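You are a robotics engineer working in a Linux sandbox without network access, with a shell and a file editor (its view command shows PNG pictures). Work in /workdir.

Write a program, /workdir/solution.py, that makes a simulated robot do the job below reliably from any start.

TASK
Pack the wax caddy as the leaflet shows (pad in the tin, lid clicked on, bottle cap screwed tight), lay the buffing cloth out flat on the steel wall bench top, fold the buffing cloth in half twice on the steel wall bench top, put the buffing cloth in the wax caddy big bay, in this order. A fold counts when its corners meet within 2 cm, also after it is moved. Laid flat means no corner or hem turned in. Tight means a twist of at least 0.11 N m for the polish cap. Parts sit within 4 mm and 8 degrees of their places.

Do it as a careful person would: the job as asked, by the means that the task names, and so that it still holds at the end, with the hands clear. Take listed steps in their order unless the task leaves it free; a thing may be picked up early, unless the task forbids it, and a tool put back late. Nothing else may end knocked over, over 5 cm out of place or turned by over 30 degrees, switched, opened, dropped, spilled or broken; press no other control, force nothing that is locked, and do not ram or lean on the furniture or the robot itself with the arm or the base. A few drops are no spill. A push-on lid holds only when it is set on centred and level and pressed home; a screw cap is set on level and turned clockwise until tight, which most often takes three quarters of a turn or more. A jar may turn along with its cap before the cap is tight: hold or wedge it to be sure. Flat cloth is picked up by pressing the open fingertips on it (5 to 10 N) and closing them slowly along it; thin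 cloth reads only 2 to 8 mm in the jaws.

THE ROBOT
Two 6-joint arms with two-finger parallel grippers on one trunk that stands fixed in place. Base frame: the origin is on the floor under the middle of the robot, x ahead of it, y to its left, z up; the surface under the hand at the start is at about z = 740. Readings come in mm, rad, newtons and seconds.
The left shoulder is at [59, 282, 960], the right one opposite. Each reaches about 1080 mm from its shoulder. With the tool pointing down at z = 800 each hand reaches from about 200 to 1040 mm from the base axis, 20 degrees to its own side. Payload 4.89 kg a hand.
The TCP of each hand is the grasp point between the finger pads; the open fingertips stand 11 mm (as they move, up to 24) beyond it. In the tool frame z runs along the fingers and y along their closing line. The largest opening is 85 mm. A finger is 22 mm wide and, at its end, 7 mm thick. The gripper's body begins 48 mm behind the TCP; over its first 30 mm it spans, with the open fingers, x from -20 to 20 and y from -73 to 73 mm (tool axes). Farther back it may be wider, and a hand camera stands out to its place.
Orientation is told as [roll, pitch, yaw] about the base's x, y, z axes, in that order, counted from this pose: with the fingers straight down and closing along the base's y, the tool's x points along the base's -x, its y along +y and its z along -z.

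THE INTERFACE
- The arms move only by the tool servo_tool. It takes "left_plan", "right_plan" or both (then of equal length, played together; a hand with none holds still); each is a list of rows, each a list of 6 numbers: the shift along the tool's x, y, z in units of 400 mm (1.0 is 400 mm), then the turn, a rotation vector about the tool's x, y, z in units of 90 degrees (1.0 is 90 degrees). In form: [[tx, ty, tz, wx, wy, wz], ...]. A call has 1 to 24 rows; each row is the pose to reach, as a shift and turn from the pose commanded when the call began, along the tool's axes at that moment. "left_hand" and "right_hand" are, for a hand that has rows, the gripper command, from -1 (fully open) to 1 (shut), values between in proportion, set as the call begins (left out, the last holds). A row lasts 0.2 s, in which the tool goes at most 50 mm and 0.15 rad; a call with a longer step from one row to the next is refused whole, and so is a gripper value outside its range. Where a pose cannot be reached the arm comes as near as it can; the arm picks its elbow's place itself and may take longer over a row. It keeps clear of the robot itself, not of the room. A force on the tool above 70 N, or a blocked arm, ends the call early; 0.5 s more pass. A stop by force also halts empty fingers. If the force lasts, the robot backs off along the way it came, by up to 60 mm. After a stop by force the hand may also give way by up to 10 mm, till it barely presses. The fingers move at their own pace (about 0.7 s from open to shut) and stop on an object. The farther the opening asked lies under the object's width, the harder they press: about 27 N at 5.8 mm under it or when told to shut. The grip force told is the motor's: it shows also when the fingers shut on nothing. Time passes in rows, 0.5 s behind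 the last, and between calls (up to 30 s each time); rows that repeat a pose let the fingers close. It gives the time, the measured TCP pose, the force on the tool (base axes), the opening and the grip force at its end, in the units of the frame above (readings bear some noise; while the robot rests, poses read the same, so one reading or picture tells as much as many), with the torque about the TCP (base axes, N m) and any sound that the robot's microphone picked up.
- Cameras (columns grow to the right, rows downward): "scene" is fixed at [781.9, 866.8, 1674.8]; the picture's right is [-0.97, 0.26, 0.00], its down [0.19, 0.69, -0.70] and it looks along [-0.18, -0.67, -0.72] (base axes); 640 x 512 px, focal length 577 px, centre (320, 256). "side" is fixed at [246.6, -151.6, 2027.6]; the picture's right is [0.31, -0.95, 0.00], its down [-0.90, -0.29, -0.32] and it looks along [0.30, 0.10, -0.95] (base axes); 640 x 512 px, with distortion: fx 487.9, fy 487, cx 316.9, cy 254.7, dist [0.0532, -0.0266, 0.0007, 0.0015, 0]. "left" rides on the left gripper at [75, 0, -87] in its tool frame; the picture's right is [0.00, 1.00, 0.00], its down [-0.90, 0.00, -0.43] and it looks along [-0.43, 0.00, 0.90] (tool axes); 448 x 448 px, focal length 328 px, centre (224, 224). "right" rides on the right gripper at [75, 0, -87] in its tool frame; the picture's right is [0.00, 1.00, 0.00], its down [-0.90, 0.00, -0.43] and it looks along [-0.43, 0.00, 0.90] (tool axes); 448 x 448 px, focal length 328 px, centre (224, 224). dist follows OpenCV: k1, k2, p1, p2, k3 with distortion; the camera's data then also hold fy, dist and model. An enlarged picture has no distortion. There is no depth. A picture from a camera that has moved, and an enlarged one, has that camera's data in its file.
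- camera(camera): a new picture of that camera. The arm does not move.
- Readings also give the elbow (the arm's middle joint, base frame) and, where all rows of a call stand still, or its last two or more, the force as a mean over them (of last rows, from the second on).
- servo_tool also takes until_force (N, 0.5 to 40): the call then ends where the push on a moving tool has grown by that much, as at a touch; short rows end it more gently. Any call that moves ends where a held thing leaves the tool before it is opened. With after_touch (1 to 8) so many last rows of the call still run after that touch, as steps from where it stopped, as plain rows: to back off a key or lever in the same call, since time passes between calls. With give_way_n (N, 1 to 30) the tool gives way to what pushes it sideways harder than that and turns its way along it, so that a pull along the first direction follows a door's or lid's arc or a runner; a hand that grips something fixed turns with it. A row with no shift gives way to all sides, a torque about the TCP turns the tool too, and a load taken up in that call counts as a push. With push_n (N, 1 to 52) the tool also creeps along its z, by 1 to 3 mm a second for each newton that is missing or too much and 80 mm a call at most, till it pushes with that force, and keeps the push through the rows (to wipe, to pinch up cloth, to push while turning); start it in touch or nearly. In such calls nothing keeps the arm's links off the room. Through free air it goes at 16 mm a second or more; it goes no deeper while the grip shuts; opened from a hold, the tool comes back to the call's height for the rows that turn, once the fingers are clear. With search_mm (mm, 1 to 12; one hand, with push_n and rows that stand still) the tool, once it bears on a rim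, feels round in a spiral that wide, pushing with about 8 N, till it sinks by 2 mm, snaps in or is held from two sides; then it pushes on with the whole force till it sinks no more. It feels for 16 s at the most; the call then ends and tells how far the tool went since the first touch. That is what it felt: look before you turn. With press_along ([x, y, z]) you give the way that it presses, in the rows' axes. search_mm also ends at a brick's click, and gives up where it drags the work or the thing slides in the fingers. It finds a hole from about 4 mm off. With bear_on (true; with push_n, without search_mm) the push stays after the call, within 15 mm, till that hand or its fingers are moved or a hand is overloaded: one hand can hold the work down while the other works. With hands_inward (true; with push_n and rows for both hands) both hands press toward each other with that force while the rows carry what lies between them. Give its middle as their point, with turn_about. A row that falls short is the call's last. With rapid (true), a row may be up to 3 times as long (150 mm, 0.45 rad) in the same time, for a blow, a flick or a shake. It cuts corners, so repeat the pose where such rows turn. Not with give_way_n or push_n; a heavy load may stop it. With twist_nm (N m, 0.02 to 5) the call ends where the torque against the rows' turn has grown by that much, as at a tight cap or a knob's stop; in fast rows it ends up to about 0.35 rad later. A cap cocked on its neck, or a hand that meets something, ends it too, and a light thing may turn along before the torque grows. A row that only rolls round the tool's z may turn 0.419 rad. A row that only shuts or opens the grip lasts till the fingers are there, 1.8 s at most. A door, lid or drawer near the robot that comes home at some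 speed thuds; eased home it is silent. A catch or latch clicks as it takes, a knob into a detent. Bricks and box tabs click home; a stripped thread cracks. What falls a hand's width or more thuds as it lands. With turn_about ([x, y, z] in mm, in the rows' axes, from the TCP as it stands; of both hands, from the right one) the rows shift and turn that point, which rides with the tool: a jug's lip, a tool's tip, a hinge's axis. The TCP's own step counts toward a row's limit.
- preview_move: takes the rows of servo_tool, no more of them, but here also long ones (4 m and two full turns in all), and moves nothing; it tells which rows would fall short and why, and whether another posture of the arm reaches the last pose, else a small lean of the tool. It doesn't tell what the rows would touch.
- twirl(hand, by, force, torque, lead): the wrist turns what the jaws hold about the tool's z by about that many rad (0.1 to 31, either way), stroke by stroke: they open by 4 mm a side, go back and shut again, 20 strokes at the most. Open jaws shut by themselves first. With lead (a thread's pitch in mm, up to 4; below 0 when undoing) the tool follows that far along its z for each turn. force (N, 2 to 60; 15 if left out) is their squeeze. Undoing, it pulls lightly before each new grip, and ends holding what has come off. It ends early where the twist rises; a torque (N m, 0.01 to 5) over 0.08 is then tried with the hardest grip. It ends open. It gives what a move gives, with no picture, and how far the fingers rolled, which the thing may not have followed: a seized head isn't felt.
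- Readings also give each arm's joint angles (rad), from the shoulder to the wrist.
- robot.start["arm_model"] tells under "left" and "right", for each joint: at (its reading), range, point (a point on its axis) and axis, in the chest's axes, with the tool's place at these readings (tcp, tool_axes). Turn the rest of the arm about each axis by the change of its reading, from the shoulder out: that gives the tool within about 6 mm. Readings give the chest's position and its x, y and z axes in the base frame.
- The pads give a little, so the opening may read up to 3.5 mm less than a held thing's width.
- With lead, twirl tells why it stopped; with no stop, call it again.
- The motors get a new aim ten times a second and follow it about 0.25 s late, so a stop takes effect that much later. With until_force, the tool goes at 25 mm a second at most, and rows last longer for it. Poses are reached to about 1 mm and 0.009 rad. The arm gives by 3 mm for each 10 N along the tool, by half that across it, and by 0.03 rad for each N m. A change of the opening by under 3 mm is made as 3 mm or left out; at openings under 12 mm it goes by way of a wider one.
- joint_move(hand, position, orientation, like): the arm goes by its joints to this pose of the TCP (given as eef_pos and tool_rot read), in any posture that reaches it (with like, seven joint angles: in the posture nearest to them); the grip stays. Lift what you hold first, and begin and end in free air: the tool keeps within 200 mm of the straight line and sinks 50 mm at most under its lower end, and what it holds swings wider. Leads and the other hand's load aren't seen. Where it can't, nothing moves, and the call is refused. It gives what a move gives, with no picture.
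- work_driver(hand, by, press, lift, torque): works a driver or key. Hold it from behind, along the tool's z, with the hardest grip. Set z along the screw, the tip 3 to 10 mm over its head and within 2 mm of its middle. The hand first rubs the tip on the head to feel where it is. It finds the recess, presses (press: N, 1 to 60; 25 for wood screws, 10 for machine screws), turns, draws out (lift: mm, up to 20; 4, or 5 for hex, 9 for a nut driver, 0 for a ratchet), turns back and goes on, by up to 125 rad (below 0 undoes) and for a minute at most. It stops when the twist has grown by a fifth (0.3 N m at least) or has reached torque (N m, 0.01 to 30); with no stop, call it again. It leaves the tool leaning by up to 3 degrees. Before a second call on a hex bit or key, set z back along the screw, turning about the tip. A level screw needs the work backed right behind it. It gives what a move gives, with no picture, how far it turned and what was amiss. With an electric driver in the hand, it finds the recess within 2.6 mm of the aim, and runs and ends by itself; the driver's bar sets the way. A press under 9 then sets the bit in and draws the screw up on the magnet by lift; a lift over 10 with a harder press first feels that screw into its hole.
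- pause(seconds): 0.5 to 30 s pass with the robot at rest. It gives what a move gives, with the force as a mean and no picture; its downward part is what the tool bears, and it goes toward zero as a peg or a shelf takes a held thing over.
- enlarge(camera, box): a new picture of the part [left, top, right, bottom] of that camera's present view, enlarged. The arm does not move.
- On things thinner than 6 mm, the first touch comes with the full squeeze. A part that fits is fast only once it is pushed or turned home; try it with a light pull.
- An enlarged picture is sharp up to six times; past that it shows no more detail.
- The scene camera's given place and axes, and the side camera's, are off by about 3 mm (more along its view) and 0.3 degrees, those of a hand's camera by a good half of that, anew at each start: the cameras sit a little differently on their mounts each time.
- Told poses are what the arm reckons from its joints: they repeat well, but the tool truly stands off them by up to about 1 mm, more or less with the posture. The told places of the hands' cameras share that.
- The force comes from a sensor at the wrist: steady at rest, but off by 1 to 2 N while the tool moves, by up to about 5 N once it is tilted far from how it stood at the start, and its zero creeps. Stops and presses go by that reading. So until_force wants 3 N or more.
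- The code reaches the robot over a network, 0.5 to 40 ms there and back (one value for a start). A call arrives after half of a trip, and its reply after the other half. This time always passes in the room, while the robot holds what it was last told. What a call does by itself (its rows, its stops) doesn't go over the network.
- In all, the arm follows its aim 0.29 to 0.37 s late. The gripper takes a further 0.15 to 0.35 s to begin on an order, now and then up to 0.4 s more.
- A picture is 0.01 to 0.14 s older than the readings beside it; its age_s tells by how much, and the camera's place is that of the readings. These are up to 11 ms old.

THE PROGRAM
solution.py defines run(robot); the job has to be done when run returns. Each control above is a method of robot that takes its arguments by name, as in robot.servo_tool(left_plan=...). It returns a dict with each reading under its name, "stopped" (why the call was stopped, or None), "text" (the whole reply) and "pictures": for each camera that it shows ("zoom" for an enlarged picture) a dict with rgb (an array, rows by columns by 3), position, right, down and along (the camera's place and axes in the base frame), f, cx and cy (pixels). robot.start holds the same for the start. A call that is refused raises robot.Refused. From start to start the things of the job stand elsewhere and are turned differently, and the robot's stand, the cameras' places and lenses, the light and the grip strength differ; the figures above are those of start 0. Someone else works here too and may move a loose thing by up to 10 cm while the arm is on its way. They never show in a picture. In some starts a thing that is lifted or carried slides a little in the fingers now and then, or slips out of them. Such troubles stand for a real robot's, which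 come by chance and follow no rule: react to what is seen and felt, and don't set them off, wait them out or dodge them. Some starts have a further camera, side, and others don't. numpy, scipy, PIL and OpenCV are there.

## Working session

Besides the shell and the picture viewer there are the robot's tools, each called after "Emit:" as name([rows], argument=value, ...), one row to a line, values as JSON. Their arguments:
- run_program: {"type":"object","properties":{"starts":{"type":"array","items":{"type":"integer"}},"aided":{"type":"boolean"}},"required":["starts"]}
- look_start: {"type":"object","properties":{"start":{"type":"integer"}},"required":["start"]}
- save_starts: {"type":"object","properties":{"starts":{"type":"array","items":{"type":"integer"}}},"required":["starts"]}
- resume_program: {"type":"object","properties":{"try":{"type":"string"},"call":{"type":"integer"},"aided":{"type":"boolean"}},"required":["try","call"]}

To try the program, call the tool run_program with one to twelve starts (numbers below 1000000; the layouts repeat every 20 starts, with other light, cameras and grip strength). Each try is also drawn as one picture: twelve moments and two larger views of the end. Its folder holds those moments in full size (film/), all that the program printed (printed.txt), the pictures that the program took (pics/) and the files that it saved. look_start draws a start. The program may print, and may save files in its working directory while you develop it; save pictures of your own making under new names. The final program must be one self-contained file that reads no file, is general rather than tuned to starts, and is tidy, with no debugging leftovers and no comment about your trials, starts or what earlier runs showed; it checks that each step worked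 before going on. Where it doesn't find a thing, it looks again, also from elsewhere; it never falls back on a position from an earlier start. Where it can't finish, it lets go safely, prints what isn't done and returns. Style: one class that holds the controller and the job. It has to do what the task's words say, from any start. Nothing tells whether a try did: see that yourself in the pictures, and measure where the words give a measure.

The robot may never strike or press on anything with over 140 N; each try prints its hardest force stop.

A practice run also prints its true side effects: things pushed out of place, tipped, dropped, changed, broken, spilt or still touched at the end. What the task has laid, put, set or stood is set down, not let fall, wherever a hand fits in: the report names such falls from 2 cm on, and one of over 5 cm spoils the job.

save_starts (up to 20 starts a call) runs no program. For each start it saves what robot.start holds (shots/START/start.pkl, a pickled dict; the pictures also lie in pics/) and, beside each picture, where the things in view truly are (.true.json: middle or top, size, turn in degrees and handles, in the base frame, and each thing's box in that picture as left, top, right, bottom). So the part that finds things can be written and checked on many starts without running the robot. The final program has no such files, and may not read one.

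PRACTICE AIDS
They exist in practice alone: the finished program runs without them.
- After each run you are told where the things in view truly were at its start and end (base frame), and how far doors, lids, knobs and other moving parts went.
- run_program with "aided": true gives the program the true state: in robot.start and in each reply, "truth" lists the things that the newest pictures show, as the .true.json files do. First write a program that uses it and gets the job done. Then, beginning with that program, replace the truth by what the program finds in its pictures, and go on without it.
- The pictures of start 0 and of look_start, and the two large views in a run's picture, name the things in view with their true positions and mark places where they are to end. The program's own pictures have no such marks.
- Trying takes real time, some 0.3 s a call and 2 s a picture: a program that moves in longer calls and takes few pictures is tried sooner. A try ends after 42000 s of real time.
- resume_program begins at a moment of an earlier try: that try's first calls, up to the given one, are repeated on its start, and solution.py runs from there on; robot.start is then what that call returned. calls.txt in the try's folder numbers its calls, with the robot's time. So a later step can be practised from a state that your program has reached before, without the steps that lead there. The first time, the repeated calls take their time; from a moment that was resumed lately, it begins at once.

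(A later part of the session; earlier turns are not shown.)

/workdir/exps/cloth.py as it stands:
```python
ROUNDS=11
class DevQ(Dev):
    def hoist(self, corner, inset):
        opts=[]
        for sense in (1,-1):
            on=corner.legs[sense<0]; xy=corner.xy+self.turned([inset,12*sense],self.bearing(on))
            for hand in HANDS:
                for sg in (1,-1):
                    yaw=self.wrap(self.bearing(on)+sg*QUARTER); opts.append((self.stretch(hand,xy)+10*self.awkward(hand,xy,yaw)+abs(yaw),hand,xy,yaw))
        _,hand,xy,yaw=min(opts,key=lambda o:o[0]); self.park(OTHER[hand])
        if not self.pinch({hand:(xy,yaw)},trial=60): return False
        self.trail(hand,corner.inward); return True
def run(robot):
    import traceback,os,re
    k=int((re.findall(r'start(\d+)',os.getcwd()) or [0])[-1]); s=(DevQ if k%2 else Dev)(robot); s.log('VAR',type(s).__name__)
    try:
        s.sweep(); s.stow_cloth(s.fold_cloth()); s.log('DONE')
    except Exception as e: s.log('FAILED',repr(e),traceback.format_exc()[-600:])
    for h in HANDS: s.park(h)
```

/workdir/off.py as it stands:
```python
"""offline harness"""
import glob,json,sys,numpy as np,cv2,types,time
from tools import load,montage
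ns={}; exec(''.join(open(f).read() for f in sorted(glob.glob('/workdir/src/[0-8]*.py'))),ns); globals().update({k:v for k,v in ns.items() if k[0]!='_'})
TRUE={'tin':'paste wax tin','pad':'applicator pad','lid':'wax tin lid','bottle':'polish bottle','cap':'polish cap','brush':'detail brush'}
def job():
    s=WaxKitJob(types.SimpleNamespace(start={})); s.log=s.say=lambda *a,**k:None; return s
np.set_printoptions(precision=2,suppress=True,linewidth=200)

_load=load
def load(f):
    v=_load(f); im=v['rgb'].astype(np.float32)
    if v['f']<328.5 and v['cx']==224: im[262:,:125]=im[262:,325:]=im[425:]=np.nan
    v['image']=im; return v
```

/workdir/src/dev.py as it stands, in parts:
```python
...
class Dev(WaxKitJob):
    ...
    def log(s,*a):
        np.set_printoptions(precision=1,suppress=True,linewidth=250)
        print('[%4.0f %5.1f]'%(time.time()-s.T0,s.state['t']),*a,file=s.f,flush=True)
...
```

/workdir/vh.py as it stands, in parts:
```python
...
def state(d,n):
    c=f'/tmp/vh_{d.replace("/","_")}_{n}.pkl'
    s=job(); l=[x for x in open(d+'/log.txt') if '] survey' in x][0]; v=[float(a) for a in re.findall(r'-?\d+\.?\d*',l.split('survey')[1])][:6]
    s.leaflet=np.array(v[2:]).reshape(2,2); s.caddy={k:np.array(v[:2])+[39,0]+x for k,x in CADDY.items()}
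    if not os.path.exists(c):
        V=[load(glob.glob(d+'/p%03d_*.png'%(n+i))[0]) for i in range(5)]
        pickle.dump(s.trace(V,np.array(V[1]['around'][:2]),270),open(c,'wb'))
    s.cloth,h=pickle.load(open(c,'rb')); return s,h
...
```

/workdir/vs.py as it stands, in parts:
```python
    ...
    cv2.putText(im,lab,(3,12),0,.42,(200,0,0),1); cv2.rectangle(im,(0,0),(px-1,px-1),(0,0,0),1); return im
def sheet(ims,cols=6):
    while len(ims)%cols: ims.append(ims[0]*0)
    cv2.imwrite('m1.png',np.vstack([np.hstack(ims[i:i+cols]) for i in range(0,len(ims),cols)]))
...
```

```bash
cd /workdir; cat > fl.py <<'E'
"""python3 fl.py run starts: one line per flatten round"""
import re,sys,numpy as np
for k in sys.argv[2:]:
    out=[]
    for l in open(f'runs/{sys.argv[1]}_start{k}/log.txt'):
        x=l.split('] ',1)[-1].strip()
        if x.startswith('VAR'): print('==',k,x)
        elif x.startswith('VIEW'):
            if out: print(*out)
            out=[x.split(' [[')[0][5:]]
        elif x.startswith('spots'):
            v=[float(a) for a in re.findall(r'-?\d+\.?\d*',x)]
            out.append('D%d t%d'%(np.hypot(v[0]-v[3],v[1]-v[4]),np.degrees(np.arctan2(v[1]-v[4],v[0]-v[3]))-90) if len(v)>5 else '')
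        elif re.match('shut|trial|lifted|taut',x): out.append(x.split(' |')[0].replace('shut','s').replace('trial','t').replace('lifted','l')+':'+'/'.join(re.findall(r' o([\d.]+ g\d+)',x)).replace(' ','')+(' STOP' if 'stopped' in x else ''))
        elif re.match('pair|HOIST|HAUL|SPREAD|FLIP|blocked|trailed|flat|REFOLD|DONE|FAILED|UNTUCK|SMOOTH',x): out.append(x.split(' [')[0].split(' |')[0][:40].replace('pair ','| '))
    print(*out)
E
python3 fl.py 044 65 66 69 70 71 74 75
```

```text
== 65 VAR DevQ
p13 0.314 0.31 807.0 1.0T3 5.8 6.5T1 8.7 10.7 | 50.0 1 HOIST  s:2.8g12 t:2.8g12 trailed
p18 0.446 0.31 807.0 0.4 4.3 5.5 6.5 7.3 | 8.2 -1 SPREAD D220 t-69 s:2.4g13/2.8g4 t:2.0g13/2.8g4 l:2.0g14/2.8g5 taut 246:2.0g13/3.2g5 STOP
p23 0.656 0.31 807.0 0.6 1.2 3.9 5.7 | 1.9 1 SPREAD D227 t59 s:2.8g33/3.2g5 t:2.4g34/2.8g3 l:2.4g33/2.8g4 taut 204:2.4g33/3.2g4 STOP
p28 0.883 0.31 807.0 0.5 0.8 2.2 3.3 HAUL
p33 0.893 0.31 807.0 0.7 0.8 1.2 1.5 | 1.7 1 FLIP D223 t1 s:2.8g9/2.4g33 t:2.8g10/2.4g33 l:2.8g9/2.4g34 taut 213:2.8g9/2.4g33 STOP
p38 0.840 0.31 807.0 0.4 4.6 4.6 5.2 | 7.0 1 SPREAD D207 t-1 s:2.8g8/2.8g11 t:2.8g8/2.8g11 l:2.8g8/2.8g10 taut 183:2.8g8/2.8g10 STOP
p43 0.902 0.31 807.0 0.8 1.1 6.0 6.1 | 2.8 -1 SPREAD D229 t-87 s:2.4g34/2.4g34 t:2.4g33/2.4g34 l:2.4g33/2.4g33 taut 211:2.4g33/2.4g34 STOP
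p48 0.796 0.31 807.0 0.4 1.5 3.4 5.1 7.0 | 2.1 -1 SPREAD D222 t-2 s:2.0g11/2.4g34 t:2.0g11/2.4g33 l:2.0g10/2.4g34 taut 214:2.0g11/2.4g33 STOP
p53 0.947 0.31 807.0 1.0 1.5 2.2 6.0 7.0 | 4.3 -1 FLIP D218 t-2 s:1.6g2/1.6g30 t:0.8g0/1.6g30 STOP
p58 0.952 0.31 807.0 1.1 1.6 1.9 5.0 5.7 | 4.1 1 FLIP D233 t-93 s:2.4g33/2.8g10 t:2.4g33/2.8g9 l:2.4g33/2.8g9 trailed
p63 0.689 0.31 807.0 0.8 1.0 1.9 3.9 4.8 | 4.0 -1 SPREAD D212 t-14 s:2.8g6/2.0g33 t:2.4g6/2.0g34 l:2.4g5/2.0g33 taut 184:2.8g7/2.0g33 STOP FAILED Unfinished('the cloth could not b
== 66 VAR Dev
p13 0.304 0.31 795.0 0.4T3 4.6 6.7 7.3 7.7 | 21.2 1 HOIST  s:1.6g44 t:1.6g44 trailed
p18 0.364 0.38 774.0 1.3T3 1.4T0 4.6 4.7 5.1 | 6.0 -1 SPREAD D180 t-31 s:2.4g17/2.4g45 t:2.4g17/2.4g44 l:2.4g17/2.4g44 taut 183:2.4g16/2.4g45 STOP
p23 0.842 0.86 763.0 1.6T1 1.7T0 3.4T3 4.3 6.7 | 7.3 -1 SPREAD D224 t0 s:2.9g12/1.9g45 t:2.9g12/1.9g44 l:2.9g12/1.9g44 taut 192:2.9g12/1.9g45 STOP
p28 0.893 0.9 756.0 0.1T2 0.7T3 1.5T1 1.9T0 4.1 HAUL
p33 0.950 0.97 754.0 0.3T2 1.1T3 1.6T0 1.6T1 | 2.1 1 SPREAD D223 t7 s:1.9g45/2.4g6 t:1.9g44/2.4g6 l:1.9g44/2.4g5 taut 203:1.9g45/2.4g7 STOP
p38 0.946 0.95 753.0 1.0T2 1.0T3 1.3T0 1.6T1 HAUL
p43 0.970 0.99 749.0 0.4T2 1.2T3 1.5T1 1.7T0 | 2.0 1 FLIP D220 t-1 s:1.9g32/3.1g27 t:1.9g33/1.9g22 l:1.9g33/1.9g22 taut 214:1.9g32/1.9g22 STOP
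p48 0.748 0.76 774.0 1.5T3 1.8T0 4.3 6.1T2 6.6 | 3.6 1 SPREAD D216 t-5 s:1.9g45/1.9g13 t:1.9g44/1.9g13 l:1.9g44/1.9g13 taut 198:1.9g44/1.9g13 STOP
p53 0.913 0.93 764.0 1.3T1 1.5T2 1.9 2.9T0 HAUL
p58 0.973 0.98 748.0 1.4T1 1.4T2 2.1T0 2.5T3 | 2.8 -1 SPREAD D224 t3 s:3.6g14/2.4g44 t:2.4g9/2.4g44 l:2.4g10/2.4g44 taut 203:2.4g10/2.4g44 STOP
p63 0.924 0.94 759.0 1.4T1 1.7T2 2.5T0 4.7 7.1 | 7.2 -1 FLIP D218 t-1 s:1.9g44/3.1g9 t:1.9g45/1.6g44 l:1.9g45/1.6g44 taut 214:1.9g45/1.6g44 STOP FAILED Unfinished('the cloth could not b
== 69 VAR DevQ
p13 0.297 0.3 804.0 0.1T3 4.9 7.0 7.7 8.4T1 | 24.9 -1 HOIST  s:5.2g3 t:2.4g20 trailed
p18 0.565 0.57 772.0 0.4T1 1.3T3 4.3 5.3 | 6.4 -1 SPREAD D326 t-52 s:2.8g5/2.8g6 t:2.8g5/2.4g5 l:2.8g5/2.4g5 taut 347:2.4g15/2.8g6 STOP
p23 0.601 0.61 763.0 0.5T2 0.6T3 1.5T1 6.6 6.8 | 1.3 1 SPREAD D224 t-51 s:6.0g3/2.4g5 t:2.0g20/2.0g5 l:2.0g20/2.0g5 taut 209:2.0g21/2.4g5 STOP
p28 0.925 0.92 761.0 0.6T3 1.0T0 1.4T1 3.5 HAUL
p33 0.950 0.96 761.0 0.9T3 1.2T0 1.7T1 4.3 | 2.9 -1 FLIP D228 t86 s:2.0g4/2.4g21 t:2.0g3/2.4g20 l:2.0g4/2.4g20 taut 213:2.4g4/2.4g19 STOP
p38 0.827 0.82 767.0 1.0T1 2.4T2 4.3 4.5 | 3.5 -1 SPREAD D223 t0 s:2.0g20/2.4g5 t:2.0g21/2.4g4 l:2.0g20/2.4g4 taut 215:2.0g20/2.4g4 STOP
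p43 0.982 0.99 750.0 0.7T0 1.0T1 1.1T3 1.7T2 flat? 8.8 HAUL
p48 0.996 1.0 748.0 0.6T3 1.2T0 2.0T1 2.6T2 flat? 5.8 D272 t-88 s:2.8g4/2.8g5 t:2.8g4/2.8g6 REFOLD
p56 0.404 0.52 753.0 0.6 3.4 3.5T2 5.1 | 9.0 -1 SPREAD D216 t61 s:3.6g7/0.0g2
p61 0.486 0.49 756.0 1.2 1.5T0 2.7T2 3.8 | 6.8 -1 SPREAD D221 t88 s:2.8g6/2.8g8 t:2.8g5/2.8g8 l:2.4g5/2.8g8 taut 213:2.4g11/2.8g8 STOP
p66 0.968 0.97 757.0 1.0T0 1.2T3 2.8T2 4.2 6.4 | 3.1 1 FLIP D228 t-89 s:2.8g8/0.0g1 FAILED Unfinished('the cloth could not b
== 70 VAR Dev
p13 0.306 0.31 802.0 0.3T3 3.6 5.1 6.1 9.0 | 28.4 1 HOIST  s:1.1g40
p18 0.310 0.31 802.0 0.8T3 5.9 6.8 8.7 11.8 | 30.8 1 HOIST  s:0.0g30
p23 0.317 0.31 802.0 0.8T3 5.7 6.9 7.6 10.7 | 30.2 1 HOIST  s:2.2g39 t:2.2g39 trailed
p28 0.403 0.31 802.0 1.2 3.4 4.8 5.2 8.8 | 6.1 1 SPREAD D176 t23 s:6.8g7/2.5g39 t:2.2g39/2.5g39 l:2.2g39/2.5g39 taut 165:2.2g40/2.5g39 STOP
p33 0.708 0.31 802.0 0.1 2.6 3.9 5.0 6.4 | 6.8 -1 SPREAD D250 t-34 s:2.9g6/1.4g39 t:2.9g6/1.4g39 l:2.9g6/1.4g40 taut 292:2.9g6/1.4g39 STOP
p38 0.660 0.31 802.0 0.8 5.3 5.4 6.1 6.6 | 7.6 1 SPREAD D246 t49 s:2.9g9/2.5g39 t:2.9g8/2.5g40 l:2.9g8/2.5g39 taut 238:2.9g9/2.5g39 STOP
p43 0.763 0.31 802.0 0.6 0.8 5.4 6.0 6.0 | 1.5 -1 SPREAD D219 t-75 s:2.9g10/2.5g27 t:2.9g10/2.5g27 l:2.5g10/2.5g27 taut 198:2.5g10/2.5g27 STOP
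p48 0.924 0.31 802.0 0.6 1.3 1.8 3.0 6.0 HAUL
p53 0.943 0.31 802.0 0.1 0.8 1.4 2.3 3.8 | 2.1 -1 FLIP D222 t-87 s:2.5g39/1.4g33 t:2.5g39/1.4g33 l:2.5g39/1.4g33 taut 212:2.5g40/1.4g33 STOP
p58 0.876 0.31 802.0 0.2 1.2 1.4 3.5 5.5 | 1.9 1 SPREAD D229 t-77 s:2.5g31/2.5g39 t:2.5g31/2.5g40 l:2.5g32/2.5g39 taut 213:2.5g32/2.5g39 STOP
p63 0.947 0.31 802.0 0.7 1.0 1.5 3.7 HAUL FAILED Unfinished('the cloth could not b
== 71 VAR DevQ
p13 0.299 0.3 794.0 0.3T3 1.9 5.9T1 8.0 9.4 | 5.8 -1 SPREAD D151 t-17 s:2.0g32/2.0g31 t:2.0g31/2.0g31 l:2.0g31/2.0g31 taut 125:2.0g31/2.0g31 STOP
p18 0.516 0.3 794.0 1.4 2.2 4.1 4.8 7.7 | 9.6 1 SPREAD D143 t-6 s:1.7g1/3.6g31 t:0.8g0/3.1g31 STOP
p23 0.496 0.3 794.0 1.3 1.9 2.8 4.7T2 8.0 | 9.4 -1 SPREAD D222 t-47 s:8.4g5/3.1g9 t:0.0g25/2.8g8 STOP
p28 0.481 0.3 794.0 0.7 0.8 2.2 8.4 9.7 | 6.3 1 SPREAD D204 t-48 s:3.1g32/2.8g32 t:3.1g32/2.5g32 l:3.1g31/2.5g32 taut 225:2.8g32/2.5g32 STOP
p33 0.711 0.3 794.0 1.7 3.0 4.0 4.6 | 4.8 -1 SPREAD D219 t-34 s:3.1g4/2.8g7 t:2.8g3/2.8g7 l:2.8g3/2.8g7 taut 198:2.8g4/2.8g7 STOP
p38 0.846 0.3 794.0 1.2 2.2 2.4 10.9 | 3.7 -1 FLIP D225 t1 s:2.0g32/5.3g3 t:2.0g32/2.5g31 l:2.0g31/2.5g31 taut 204:2.0g31/2.5g31 STOP
p43 0.754 0.3 794.0 0.7 3.5 4.8 5.1 5.2 | 7.1 -1 SPREAD D217 t-5 s:3.6g4/3.1g9 t:2.0g31/2.8g8 l:2.0g31/2.8g7 taut 208:2.0g31/2.8g9 STOP
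p48 0.963 0.3 794.0 1.1 2.0 2.2 4.7 8.4 | 4.2 1 SPREAD D223 t0 s:0.0g19/2.5g31
p53 0.938 0.3 794.0 1.8 1.9 2.1 5.0 7.8 | 5.8 -1 FLIP D201 t0 s:2.5g30/2.8g10 t:2.5g31/2.8g9 l:2.5g30/2.8g10 taut 183:2.5g30/2.8g9 STOP
p58 0.665 0.3 794.0 1.5 2.9 5.7 5.7 6.3 | 4.9 -1 SPREAD D213 t-10 s:2.5g27/5.9g26 t:2.5g27/2.5g14 l:2.5g27/2.5g13 taut 200:2.5g26/2.5g13 STOP
p63 0.889 0.3 794.0 0.7 3.5 3.6 4.5 4.7 | 5.4 1 FLIP D220 t-78 s:2.5g22/2.5g31 t:2.5g22/2.5g31 l:2.5g23/2.5g31 taut 200:2.5g23/2.8g32 STOP FAILED Unfinished('the cloth could not b
== 74 VAR Dev
p13 0.310 0.32 805.0 0.9T3 3.5 5.7 6.2 8.6 | 17.2 1 HOIST  s:0.0g0
p18 0.316 0.32 805.0 1.1T3 6.1 6.4 9.0 9.3 | 19.1 1 HOIST  s:0.8g1
p23 0.316 0.32 805.0 1.1T3 5.9 6.1 8.8 9.5 | 16.1 1 HOIST  s:2.1g42 t:2.1g41 trailed
p28 0.340 0.32 805.0 0.9 3.5 6.9T2 9.3 9.3 | 5.2 -1 SPREAD D217 t-44 s:3.6g6/2.1g41 t:3.1g4/2.1g42 l:3.1g4/2.1g42 taut 225:3.1g5/2.1g41 STOP
p33 0.753 0.32 805.0 0.6 2.1 4.5 5.6 5.8 | 2.8 1 SPREAD D221 t33 s:2.3g39/2.3g26 t:2.3g39/2.3g26 l:2.3g39/2.1g26 taut 212:2.3g39/2.3g27 STOP
p38 0.961 0.32 805.0 0.8 1.0 1.8 3.4 HAUL
p43 0.992 0.32 805.0 0.8 1.2 1.3 2.0 flat? 1.5 D273 t-89 s:2.3g41/2.3g42 t:2.3g41/2.3g41 REFOLD
p51 0.505 0.32 805.0 1.4 2.3 3.6 4.0 | 4.6 -1 SPREAD D228 t88 s:3.9g8/3.1g40 t:2.1g41/3.1g40 l:2.1g42/3.1g40 taut 213:2.1g41/3.1g40 STOP
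p56 0.476 0.32 805.0 0.9 1.5 4.0 5.1 | 6.5 -1 SPREAD D224 t0 s:2.9g12/2.9g14 t:2.9g12/2.9g14 l:2.9g13/2.9g13 taut 200:2.9g12/2.9g13 STOP
p61 0.499 0.32 805.0 1.3 1.5 3.1 3.2 | 6.8 -1 SPREAD D227 t-1 s:3.6g14/2.1g37 t:2.9g11/2.1g36 l:2.9g10/2.1g37 taut 213:2.9g10/2.1g36 STOP
p66 0.937 0.32 805.0 0.9 1.2 2.2 4.6 4.7 | 5.2 -1 FLIP D213 t-84 s:2.9g11/2.3g32 t:2.3g10/2.3g33 l:2.9g11/2.3g33 taut 199:2.3g10/2.3g33 STOP FAILED Unfinished('the cloth could not b
== 75 VAR DevQ
p13 0.336 0.34 794.0 0.4T3 5.6 6.4 7.8T1 7.9 | 39.2 1 HOIST  s:3.1g4 t:2.4g33 trailed
p18 0.503 0.51 770.0 0.4T1 3.0 4.4 4.8 6.0 | 9.9 1 SPREAD D266 t-42 s:5.5g4/2.4g14 t:3.1g33/2.4g14 l:2.9g33/2.4g15 taut 280:3.1g33/2.4g15 STOP
p23 0.671 0.68 761.0 0.5T1 1.2T0 3.9 5.2 | 1.7 -1 SPREAD D224 t-57 s:2.9g8/7.6g6 t:2.9g8/2.4g33 l:2.9g8/1.9g33 taut 212:2.9g8/1.9g33 STOP
p28 0.958 0.96 753.0 0.5T2 0.5T3 3.6 4.7T0 4.8 | 0.9 1 SPREAD D223 t0 s:2.4g33/1.9g33 t:2.4g33/1.6g33 l:2.4g33/1.6g34 taut 206:2.4g34/1.9g34 STOP
p33 0.954 0.96 752.0 0.5T3 0.8T2 2.4T0 3.3 HAUL
p38 0.972 0.98 749.0 0.5T3 1.0T2 1.9T0 3.1 | 1.6 1 FLIP D211 t-4 s:2.9g5/1.9g34 t:2.9g4/1.9g33 l:2.9g4/1.6g33 taut 185:2.9g4/1.6g33 STOP
p43 0.719 0.72 771.0 1.2 1.3 4.8 6.4 8.7 | 7.1 -1 SPREAD D271 t33 s:2.4g34/2.9g11 t:2.4g33/2.9g10 l:2.4g33/2.9g9 taut 302:2.4g34/3.6g13 STOP
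p48 0.491 0.5 762.0 2.3T2 4.1 4.7 4.8 9.4 | 6.4 1 SPREAD D190 t32 s:4.0g5/4.0g4 t:2.4g33/2.4g34 l:1.9g33/2.4g34 taut 184:1.9g33/2.4g34 STOP
p53 0.893 0.9 769.0 1.2T2 1.4T3 2.3T0 3.7 | 3.8 -1 SPREAD D220 t-3 s:6.0g4/7.2g4 t:0.0g24/0.0g19 STOP
p58 0.919 0.93 757.0 1.3T2 1.5T3 2.3T0 3.8 4.4 | 5.3 1 SPREAD D217 t-3 s:2.9g11/2.4g33 t:2.9g12/2.4g33 l:2.9g12/2.4g33 taut 198:2.9g12/2.4g32 STOP
p63 0.966 0.97 755.0 1.1T3 1.2T2 3.0T0 3.3T1 HAUL FAILED Unfinished('the cloth could not b
```

```bash
cd /workdir; sed -i 's/def sheet(ims,cols=6)/def sheet(ims,cols=6)/' vs.py; python3 vh.py 044 65 66 69 && echo ok
```

```text
ok
```

```bash
cd /workdir; ls; wc -l src/*.py exps/cloth.py dev.py; cat src/00_head.py
```

```text
__pycache__
cv1.py
exp.py
exps
fl.py
lay.py
lg.py
lr.py
m1.png
m2.png
m3.png
mk.sh
mock.py
mock2.py
mock3.py
montage.py
off.py
pics
runs
shots
show_truth.py
solution.py
src
start0
t_corner.py
t_fit.py
t_fit2.py
t_flat.py
t_survey.py
tools.py
v
variants.txt
vg.py
vh.py
vs.py
   53 src/00_head.py
  168 src/10_motion.py
   75 src/20_camera.py
  157 src/30_scene.py
  285 src/40_pack.py
  123 src/50_outline.py
  224 src/60_cloth.py
  158 src/70_fold.py
   29 src/90_main.py
   64 src/dev.py
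   19 exps/cloth.py
 1355 total
from collections import namedtuple

import cv2
import numpy as np
from scipy import ndimage
from scipy.optimize import least_squares
from scipy.spatial.transform import Rotation

HANDS = ("left", "right")
OTHER = {"left": "right", "right": "left"}
SIDE = {"left": 1, "right": -1}
ARM_BASE = {"left": np.array([60.0, 420.0]), "right": np.array([60.0, -420.0])}
PARKED = {"left": (400.0, 540.0), "right": (400.0, -390.0)}
REACH = 800.0
DOWN = np.diag([-1.0, 1.0, -1.0])
LENS = np.array([75.0, 0.0, -87.0])
TABLE = 740.0
QUARTER = np.pi / 2

# bite: how high over its foot the fingertips take a part. well, mouth, seat: where it goes,
# the height at which its foot enters and the height at which it rests. yaw: of the hand there.
Part = namedtuple("Part", "width height bite well mouth seat yaw")
PARTS = {
    "tin": Part(56, 38, 21, "big well", 760, 744, 0.8),
    "pad": Part(44, 16, 6.5, "big well", 782, 778, 0.8),
    "lid": Part(58, 24, 8, "big well", 782, 775.5, 0.8),
    "bottle": Part(38, 89, 40, "middle well", 760, 744, -QUARTER),
    "cap": Part(25, 17, 4, "middle well", 833, 827, 2.55),
    "brush": Part(27, 76, 32, "small well", 760, 744, -QUARTER),
}
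# What a thing shows from above: a circle's radius, the colour in it, and its depth under the top.
CIRCLES = {
    "tin": (26, "yellow", 0), "pad": (21.7, "orange", 0), "filled tin": (26, "orange", 0), "lid": (28.5, "dark", 0),
    "bottle": (18.6, "white", 19), "cap": (12.3, "green", 0), "brush": (12.7, "dark", 6),
    "big well": (29, "bluish", 0), "middle well": (20.2, "bluish", 0), "small well": (14.2, "bluish", 0),
}
# Places in the caddy, from its middle, along its long side and to the left of that.
CADDY = {"big well": (110, 67), "middle well": (110, -10.5), "small well": (110, -75), "bay": (-39, 0)}

CLOTH = 297.0
DIAGONALS = np.array([[1, 1], [-1, 1], [-1, -1], [1, -1]]) / np.sqrt(2)
PINCH = 36.0
STEEP = 0.87
ROUNDS = 30
# A point of the cloth's outline. legs: the ways along the outline from it, anticlockwise and clockwise.
Corner = namedtuple("Corner", "xy legs inward index doubt")
# Where a hand can pinch the outline. onward: the way along it toward the other hand.
Hold = namedtuple("Hold", "xy onward doubt at_corner")


class Unfinished(Exception):
    """A step could not be done."""
wc: dev.py: No such file or directory
```

```bash
cd /workdir; cat src/60_cloth.py
```

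```text
    # --------------------------------------------------------- handling the cloth

    def leaning(self, xy, z, yaw, forward=(0, 0), lean=0.0):
        """The pose with the shut fingertips at xy and z and the hand leaning forward over them."""
        turn = Rotation.from_rotvec([-lean * forward[1], lean * forward[0], 0]) * Rotation.from_euler("z", yaw)
        roll, pitch, about = turn.as_euler("xyz")
        return np.array([*([*xy, z] + turn.apply([0, 0, self.tip(0)])), roll, pitch, yaw + self.wrap(about - yaw)])

    def abreast(self, way, width, **options):
        """Moves both hands, so far apart, through steps of (middle, z, turn of their line, yaws to it, lean)."""
        return self.follow(
            {hand: [self.leaning(middle + self.turned([0, SIDE[hand] * width / 2], turn), z, turn + yaws[index], *lean)
                    for middle, z, turn, yaws, *lean in way] for index, hand in enumerate(HANDS)}, **options)

    @staticmethod
    def elbow_room(turn):
        """How near the hands may come to each other when their line is turned so far from the y axis."""
        return 132 + 70 * np.sin(turn) ** 2

    def awkward(self, hand, xy, yaw):
        """By how much (mm) a hand on the bench there would overreach or crowd what stands near."""
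        gap = np.maximum(*self.gaps(self.leaning(xy, TABLE, yaw), 40, self.obstacles("cloth"))).min()
        return (3 * max(0, self.stretch(hand, xy) - REACH - 40) + max(0, 230 - xy[0]) + 3 * max(0, 5 - gap)
                + 200 * max(0, abs(yaw - self.heading(hand, xy)) - 2.8))

    def touch(self, spots, opening, push):
        """Presses the open fingertips on the cloth at {hand: (xy, yaw)}; False if a hand does not get there."""
        grips = dict.fromkeys(spots, opening)
        hover = {hand: self.at(xy, 830, yaw) for hand, (xy, yaw) in spots.items()}
        self.fly({hand: self.detour(hand, pose, 900) for hand, pose in hover.items()}, grips)
        if any(np.linalg.norm((self.pose(hand) - pose)[:3]) > 8 for hand, pose in hover.items()):
            self.say("blocked")  # dev
            return False
        self.follow({hand: [self.at(xy, TABLE + 4 + self.tip(opening), yaw)] for hand, (xy, yaw) in spots.items()},
                    step=25)
        self.stand(grips, rows=3, push_n=push)
        return True

    def lift_off(self, hands):
        self.follow({hand: [self.raised(hand, 830)] for hand in hands}, step=25)

    def holds_cloth(self, *hands):
        return all(1.3 < self.opening(hand) < 20 for hand in hands)

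    def pinch(self, spots, slack=None, trial=0.0):
        """Pinches the cloth up at the spots, the hands first pushing it together by slack, and lifts it by trial;
        False if a hand misses it or loses it."""
        self.log("spots", {h: (xy.round(), round(float(np.degrees(y)))) for h, (xy, y) in spots.items()})  # dev
        if not self.touch(spots, PINCH, 7):
            return False
        if slack is not None:
            self.follow({hand: [self.pose(hand) - [*(SIDE[hand] * slack / 2), 0, 0, 0, 0]] for hand in HANDS},
                        step=6, push_n=7)
        self.stand(dict.fromkeys(spots, 0), rows=2, push_n=7)
        self.say("shut", spots)  # dev
        if trial and self.holds_cloth(*spots):
            pressing = {hand: self.pose(hand) for hand in spots}
            self.follow({hand: [pose + [0, 0, trial, 0, 0, 0]] for hand, pose in pressing.items()}, step=20, hold=2)
            self.say("trial", spots)  # dev
            if not self.holds_cloth(*spots):
                self.follow({hand: [pose + [0, 0, 3, 0, 0, 0]] for hand, pose in pressing.items()}, step=20)
        if self.holds_cloth(*spots):
            return True
        self.unpinch(spots)
        return False

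    def unpinch(self, hands):
        """Opens the pressing fingertips, which smooths out what they gathered, and lifts them off."""
        self.stand(dict.fromkeys(hands, PINCH + 6), rows=3, push_n=5)
        self.lift_off(hands)

    # ---------------------------------------------------------------- laying flat

    def trail(self, hand, body):
        """Hangs the cloth from one hand and lays it down by drawing it over the bench; body: where it lay."""
        start = self.pose(hand)

        def plan(forward):
            yaw = start[5] + self.wrap(self.bearing(-forward) - self.bearing(body))
            ends = self.work - 260 * forward, self.work + 230 * forward
            return 20 * abs(yaw - start[5]) + sum(self.awkward(hand, xy, yaw) for xy in ends), yaw, forward, *ends
        _, yaw, forward, first, last = min(map(plan, DIAGONALS), key=lambda option: option[0])
        self.move(hand, self.raised(hand, 860), *self.detour(hand, self.at(first, 1150, yaw), 1150),
                  self.at(first + 50 * forward, 1110, yaw), self.at(last - 60 * forward, 800, yaw),
                  self.at(last, 768, yaw), step=40)
        self.say("trailed %s" % forward, [hand])  # dev
        self.unpinch([hand])

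    def hoist(self, corner, inset):
        """Shakes the cloth out by one corner; False if that is not caught."""
        xy = corner.xy + inset * corner.inward
        hand, yaw = min(((hand, self.wrap(self.bearing(way))) for hand in HANDS for way in (corner.inward, -corner.inward)),
                        key=lambda hold: self.stretch(hold[0], xy) + 10 * self.awkward(hold[0], xy, hold[1]) + abs(hold[1]))
        self.park(OTHER[hand])
        if not self.pinch({hand: (xy, yaw)}, trial=60):
            return False
        self.trail(hand, corner.inward)
        return True

    def holds_along(self, corners, heights, sense, inset):
        """The holds from which the other hand is reached anticlockwise (sense 1) or clockwise (-1)."""
        holds = []
        for corner in corners:
            onward = corner.legs[sense < 0]
            holds.append(Hold(corner.xy + self.turned([inset, 12 * sense], self.bearing(onward)), onward, corner.doubt, True))
        for index in range(0, len(self.cloth), 12):
            behind, ahead = self.cloth.take([index - 20 * sense, index + 20 * sense], 0, mode="wrap")
            onward = self.unit(ahead - behind)
            doubt = 3 + self.bulk(heights, index) + (40 - np.linalg.norm(ahead - behind)) / 2
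            holds.append(Hold((ahead + behind) / 2 + self.turned(12 * onward, sense * QUARTER), onward, doubt, False))
        border = self.cloth.astype(np.float32)
        return [hold._replace(doubt=hold.doubt + sum(
            max(0, 4 - cv2.pointPolygonTest(border, tuple(hold.xy + finger * hold.onward), True)) / 3 for finger in (-21, 21)))
            for hold in holds]

    def pairing(self, left, right, tried):
        """How poor two holds are as the ends of one hem, and the hands' spots there."""
        across = left.xy - right.xy
        turn, width = self.wrap(self.bearing(across) - QUARTER), np.linalg.norm(across)
        whole = left.at_corner and right.at_corner
        sure = max(left.doubt, right.doubt) < 2.5
        cost = (3 * max(0, abs(turn) - 1.3) + max(0, self.elbow_room(turn) + 22 - width) / 4
                + 3.5 * (width > CLOTH - 45) + (0 if whole else abs(width - 225) / 70))
        spots = {}
        for hand, hold in zip(HANDS, (left, right)):
            twist = self.wrap(self.bearing(hold.onward) + SIDE[hand] * QUARTER - turn)
            spots[hand] = hold.xy, turn + twist
            cost += hold.doubt + (0.8 if sure else 2.2) * abs(twist) + 2 * sum(np.hypot(*(hold.xy - xy)) < 35 for xy in tried)
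        return cost, spots

    def best_hem(self, corners, heights, inset, tried):
        """The cost and the spots of the best hold for two hands, and the side (x) on which the cloth lies of them."""
        holds = {sense: self.holds_along(corners, heights, sense, inset) for sense in (1, -1)}
        pairs = [(*self.pairing(left, right, tried), side) for side in (1, -1)
                 for left in holds[side] for right in holds[-side] if left.at_corner or right.at_corner]
        return min(((cost + sum(self.awkward(hand, *spot) for hand, spot in spots.items()) / 8, spots, side)
                    for cost, spots, side in sorted(pairs, key=lambda pair: pair[0])[:200]), key=lambda pair: pair[0])

    def take_hem(self, spots):
        """Pinches the cloth at both spots, lifts it and draws it taut; gives the width, or None if it is lost."""
        across = spots["left"][0] - spots["right"][0]
        turn = self.wrap(self.bearing(across) - QUARTER)
        slack = min(PINCH, np.linalg.norm(across) - self.elbow_room(turn))
        if not self.pinch(spots, slack * self.unit(across) if slack > 5 else None, trial=70):
            return None
        left, right = (self.pose(hand) for hand in HANDS)
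        middle, twists = (left + right)[:2] / 2, np.array([left[5], right[5]]) - turn
        way = [(middle + (self.work - middle) * done, z, turn * (1 - done), twists * (1 - done))
               for done, z in ((0, 1036), (0.33, 1066), (0.67, 1066), (1, 1066))]
        self.abreast(way, max(self.elbow_room(turn), 0.95 * np.linalg.norm((left - right)[:2])), step=40)
        self.say("lifted")  # dev
        if self.holds_cloth(*HANDS) and self.pose("left")[2] > 1050:
            self.abreast(way[-1:], 380, step=5, until_force=3)
            width = np.linalg.norm((self.pose("left") - self.pose("right"))[:2]) - 8
            self.say("taut %.0f" % (width + 8))  # dev
            if self.holds_cloth(*HANDS):
                return width
        hand = "left" if self.holds_cloth("left") else "right"
        self.stand({OTHER[hand]: 40})
        self.park(OTHER[hand])
        self.trail(hand, self.work - self.pose(hand)[:2])
        return None

    def spread(self, width, side, turned_over):
        """Lays the hanging cloth down so that it trails behind the held hem on this side (x)."""
        way = ((195, 1066), (185, 1035), (90, 1000), (-160, 780), (-195, 770), (-195, 765 if turned_over else 741))
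        self.abreast([(self.work + (side * x, 0), z, 0, (0, 0)) for x, z in way], width, step=35)
        if turned_over:
            self.stand(dict.fromkeys(HANDS, 40))
        else:
            self.stand(dict.fromkeys(HANDS, 40), rows=3, push_n=5)
            self.follow({hand: [self.pose(hand) + [0, SIDE[hand] * 23, 0, 0, 0, 0]] for hand in HANDS}, step=6, push_n=5)
        self.lift_off(HANDS)

    def haul(self, side):
        """Draws the cloth back by its trailing corners, which pulls out the wrinkles that the fingers left."""
        ways = {hand: np.array([side, SIDE[hand]]) for hand in HANDS}
        spots = {hand: (self.cloth[(self.cloth @ way).argmax()] - 20 * way, 0.0) for hand, way in ways.items()}
        room = min(110, min(195 - side * (xy[0] - self.work[0]) for xy, _ in spots.values()))
        if room > 20 and self.touch(spots, 10, 5):
            self.follow({hand: [self.pose(hand) + [side * room, 3 * SIDE[hand], 0, 0, 0, 0]] for hand in HANDS},
                        step=12, push_n=5)
            self.lift_off(HANDS)

    def flatten(self):
        """Works the cloth by its free corners till it is seen to lie flat.

        A corner that still lies tucked under after the cloth was spread by a whole hem is freed by turning it over."""
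        around, tried, trailing, last = self.cloth.mean(0), [], 0, None
        while self.rounds < ROUNDS:
            self.rounds += 1
            heights = self.view_cloth(around)
            corners, around = self.corners(heights), self.cloth.mean(0)
            self.viewed(corners)  # dev
            if self.lies_flat(corners):
                return
            if not corners:
                continue
            if last == "spread" and self.share() > 0.85 and sum(corner.doubt < 4 for corner in corners) > 3:
                self.log("HAUL")  # dev
                self.haul(trailing)
                last = "hauled"
                continue
            inset = (35, 30, 40)[len(tried) // 2 % 3]
            cost, spots, side = self.best_hem(corners, heights, inset, tried)
            self.log("pair %.1f" % cost, side)  # dev
            if cost > 13:
                corner = min(corners, key=lambda corner: corner.doubt + sum(np.hypot(*(corner.xy - xy)) < 20 for xy in tried))
                self.log("HOIST", corner.xy, round(corner.doubt, 1))  # dev
                tried += [corner.xy] * 2
                if self.hoist(corner, inset):
                    around, tried, last = self.work, [], None
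                continue
            turn_over = last in ("spread", "hauled") and self.share() > 0.8 and any(
                trailing * (xy - self.cloth.mean(0))[0] < 0 for xy, _ in spots.values())
            self.log("FLIP" if turn_over else "SPREAD")  # dev
            width = self.take_hem(spots)
            tried += [xy for xy, _ in spots.values()]
            if width:
                trailing = -side if turn_over else side
                self.spread(width, trailing, turn_over)
                around, tried, last = self.work, [], "spread" if 180 < width < 225 and not turn_over else None
        raise Unfinished("the cloth could not be laid flat")
```

```bash
cd /workdir; cat src/70_fold.py src/90_main.py
```

```text
    # -------------------------------------------------------- folding and stowing

    def fold_across(self, middles):
        """Lifts the cloth at both ends of the crease till its halves hang, and lays them down toward the caddy."""
        near, far = middles[[1, 3]]
        along = self.unit(far - near)
        turn, yaws = self.wrap(self.bearing(along) - QUARTER), (QUARTER, QUARTER)
        ends = far - 12 * along, near + 12 * along
        if not self.pinch({hand: (xy, turn + QUARTER) for hand, xy in zip(HANDS, ends)}, trial=20):
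            return False
        hang = (CLOTH - PINCH) / 2
        last = np.array([min(705, self.leaflet[:, 0].min() - 45) - CLOTH / 2, self.work[1] - 56])
        way = [(np.mean(ends, 0), TABLE + hang + 25, turn, yaws)]
        way += [(last + (0, back), TABLE + z, -QUARTER, yaws, (0, -1), lean * STEEP)
                for back, z, lean in ((hang + 150, hang + 25, 0), (hang + 125, hang - 8, 0), (hang + 60, hang - 16, 0.2),
                                      (hang - 20, 0.45 * hang, 0.7), (25, 25, 1), (0, 14, 1))]
        self.abreast(way, np.linalg.norm(ends[0] - ends[1]) + 1, step=25)
        self.say("fold1 laid")  # dev
        return True

    def withdraw(self, opening, shifts):
        """Opens the hands, draws them off the cloth by {hand: shift} and raises them."""
        self.stand(dict.fromkeys(shifts, opening))
        self.follow({hand: [self.pose(hand) + [*shift, 0, 0, 0] + [0, 0, up, 0, 0, 0] for up in (0, 80)]
                     for hand, shift in shifts.items()}, step=12)

    def view_strip(self, heel):
        """The near and the far open corner of the once folded cloth, or None if its layers do not cover."""
        middle = heel + (CLOTH / 2, CLOTH / 4)
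        self.fly({"left": [self.raised("left", 930), self.eye(middle, 400, (0, 90))]}, {"left": 85})
        self.note(self.robot.pause(seconds=0.5))
        pic = self.picture("left", [*middle, TABLE], 200)
        far, near, hinge = (self.outermost(pic, middle + np.sign(way) * (CLOTH / 2, CLOTH / 4), way)
                            for way in DIAGONALS[[0, 1, 3]])
        self.log("STRIP heel", heel, "near", near, "far", far, "hinge", hinge); self.report()  # dev
        if any(xy is None for xy in (far, near, hinge)):
            return None
        return (near, far) if np.hypot(*(far - near)) < CLOTH + 12 and np.hypot(*(far - hinge)) < CLOTH / 2 + 8 else None

    def catch_hem(self, heel, corner):
        """While the right hand lifts the strip by its heel, the left one slips a finger under the near hem, runs
        along that to the open corner and shuts on both layers."""
        def left(x, y, z, opening):
            return self.leaning(heel + (x + opening / 2 * np.cos(STEEP), y), TABLE + z + opening / 2 * np.sin(STEEP),
                                -QUARTER, (-1, 0), STEEP)

        def right(x, y, z):
            return self.leaning(heel + (x, y), TABLE + z, 0.0, (0, -1), STEEP)
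        x, y = corner - heel
        self.fly({"left": [self.at(heel + (-10, 150), 900, -QUARTER)]}, {"left": 44})
        for *place, opening, lifted, step in (
                (-30, 85, 70, 44, (20, 26, 42), 20), (-20, 52, 7.4, 44, (20, 26, 42), 20), (20, 52, 7.4, 44, (20, 26, 42), 10),
                (20, 64, 9, 12, (18, 24, 34), 6), (20 + x / 2, 94, 7.4, 12, (16, 21, 26), 10),
                (21 + x, y - 21, 7.4, 12, (15, 19, 22), 10)):
            for _ in range(4):
                stop = self.follow({"left": [left(*place, opening)], "right": [right(*lifted)]}, step=step, turn=0.11,
                                   grips={"left": opening})["stopped"]
                if "left the tool" not in (stop or ""):
                    break
            self.short({"left": left(*place, opening), "right": right(*lifted)})  # dev
        self.stand({"left": 0})
        self.peek("caught")  # dev
        return self.holds_cloth(*HANDS)

    def swing(self, way, width):
        """Moves the held hem through steps of (x, y, z, lean, twist): the place and lean of the left fingertips
        and the twist of the right hand, which holds it nearer to its edge."""
        self.follow({"left": [self.leaning((x, y), TABLE + z, -QUARTER, (1, 0), lean) for x, y, z, lean, _ in way],
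                     "right": [self.leaning((x - 6 * np.cos(twist), y - width), TABLE + z + 6 * np.sin(twist), -twist,
                                            (0, -1), STEEP) for x, y, z, _, twist in way]}, step=20, turn=0.11)
        x, y, z, lean, twist = way[-1]; self.short({"left": self.leaning((x, y), TABLE + z, -QUARTER, (1, 0), lean), "right": self.leaning((x - 6 * np.cos(twist), y - width), TABLE + z + 6 * np.sin(twist), -twist, (0, -1), STEEP)})  # dev

    def fold_over(self, far):
        """Draws the strip back from the leaflet and lays the held hem over onto the far one; gives the middle of the
        folded cloth."""
        y = self.fingertips("left")[1]
        width = y - self.fingertips("right")[1]
        end = min(far[0] - 40, self.leaflet[:, 0].min() - 150)
        self.swing([(end - 270, y, 20, -0.35, 0.3), (end - 230, y, 83, -0.35, 0.87), (end - 146, y, 133, 0, QUARTER),
                    (end - 85, y, 97, 0.3, 2.0)], width)
        expected = np.array([end, y + 21])
        self.note(self.robot.pause(seconds=0.5))
        seen = self.outermost(self.picture("left", [*expected, TABLE], 70), expected, DIAGONALS[0])
        self.log("FAR expected", expected, "seen", seen); self.report()  # dev
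        end, y = (expected if seen is None else seen - 1) - (0, 21)
        self.swing([(end - 47, y, 50, 0.5, 2.35), (end - 20, y, 13, 0.6, 2.7)], width)
        self.peek("laid")  # dev
        self.withdraw(15, {"left": (26, 0, 6), "right": (0, -24, 6)})
        return np.array([end, y + 21]) - CLOTH / 4

    def fold_twice(self):
        """Folds the flat cloth; gives the middles of its sides, or None if a fold does not measure right."""
        for _ in range(4):
            middles, size = self.gauge("left", self.cloth.mean(0), 210)
            if size.min() < CLOTH - 20:
                return None
            if self.fold_across(middles):
                break
        else:
            return None
        heel, back_off = self.fingertips("right")[:2] - (12, 18), (0, -17, 14)
        held = self.holds_cloth(*HANDS)
        self.withdraw(24, {"left": back_off})
        for _ in range(2):
            corners = self.view_strip(heel) if held else None
            if corners is None:
                break
            if self.catch_hem(heel, corners[0]):
                middles, size = self.gauge("right", self.fold_over(corners[1]), 140)
                return middles if np.abs(size - CLOTH / 2 - 2).max() < self.LEEWAY else None
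            self.withdraw(24, {"left": (-30, 0, 15)})
            held = self.holds_cloth("right")
        self.withdraw(24, {"right": back_off})
        return None

    def stow(self, middles, heel):
        """Takes the folded cloth by the corner where all its layers join, the one nearest to heel, and draws it
        cornerwise over the caddy's rim into the bay; gives where that corner then is."""
        centre = middles.mean(0)
        heel = min(middles + np.roll(middles, 1, 0) - centre, key=lambda xy: np.linalg.norm(xy - heel))
        ahead, forward = self.unit(heel - centre), DIAGONALS[3]
        start, end = heel - 34 * ahead, self.caddy["bay"] + 64 * forward
        if not self.pinch({"right": (start, self.bearing(-ahead))}, trial=15):
            return heel
        turns = [start, end - np.clip((end - start) @ forward, 0, 330) * forward, end]
        tail, way = centre, [self.leaning(start, TABLE + 20, self.bearing(-ahead))]
        for first, second in zip(turns, turns[1:]):
            for xy in np.linspace(first, second, int(np.linalg.norm(second - first) / 20) + 2)[1:]:
                tail = xy + 70 * self.unit(tail - xy)
                z = np.interp(np.linalg.norm(xy - end), (0, 60, 260, 330), (760, 800, 800, 760))
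                way.append(self.leaning(xy, z, self.bearing(tail - xy)))
        self.move("right", *way, self.leaning(end, 750, way[-1][5]), step=25)
        self.say("in bay", ["right"])  # dev
        heel = self.pose("right")[:2] + 34 * forward
        self.unpinch(["right"])
        return heel

    def fold_cloth(self):
        """Lays the cloth flat and folds it, anew if a fold goes wrong; gives the middles of its sides."""
        self.work = np.array([min(760, self.leaflet[:, 0].min() - 45) - 195, max(self.caddy["bay"][1] + 380, 10)])
        while True:
            self.flatten()
            middles = self.fold_twice()
            if middles is not None:
                return middles
            self.log("REFOLD")  # dev

    def stow_cloth(self, middles):
        heel = middles.mean(0) - 100
        for _ in range(3):
            heel = self.stow(middles, heel)
            middles, size = self.gauge("right", self.spot_cloth("right", heel, 310)[1], 140)
            if middles is None or size.max() > 180:
                break
            if np.abs(self.cloth - self.caddy["bay"]).max() < 108:
                return
        raise Unfinished("the cloth does not lie folded in the bay")

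    # ------------------------------------------------------------------- the job

    def let_down(self):
        """Lowers whatever a hand still holds till it bears, and opens the hand."""
        for hand in HANDS:
            if self.state[hand + "_grip_force"] > 2 and self.opening(hand) > 0.7:
                pose = self.pose(hand)
                self.move(hand, self.at(pose, TABLE + 28, pose[5]), step=5, until_force=4)
                self.stand({hand: min(85, self.opening(hand) + 12)})

    def do(self):
        steps = ["pack the caddy", "lay the cloth flat and fold it twice", "put the cloth in the bay"]
        try:
            self.pack_caddy()
            steps.pop(0)
            middles = self.fold_cloth()
            steps.pop(0)
            self.stow_cloth(middles)
            print("The job is done.")
        except (Unfinished, self.robot.Refused) as trouble:
            print(f"Stopped, as {trouble}. Not done: {'; '.join(steps)}.")
            self.let_down()
        for hand in HANDS:
            self.park(hand)


def run(robot):
    WaxKitJob(robot).do()
```

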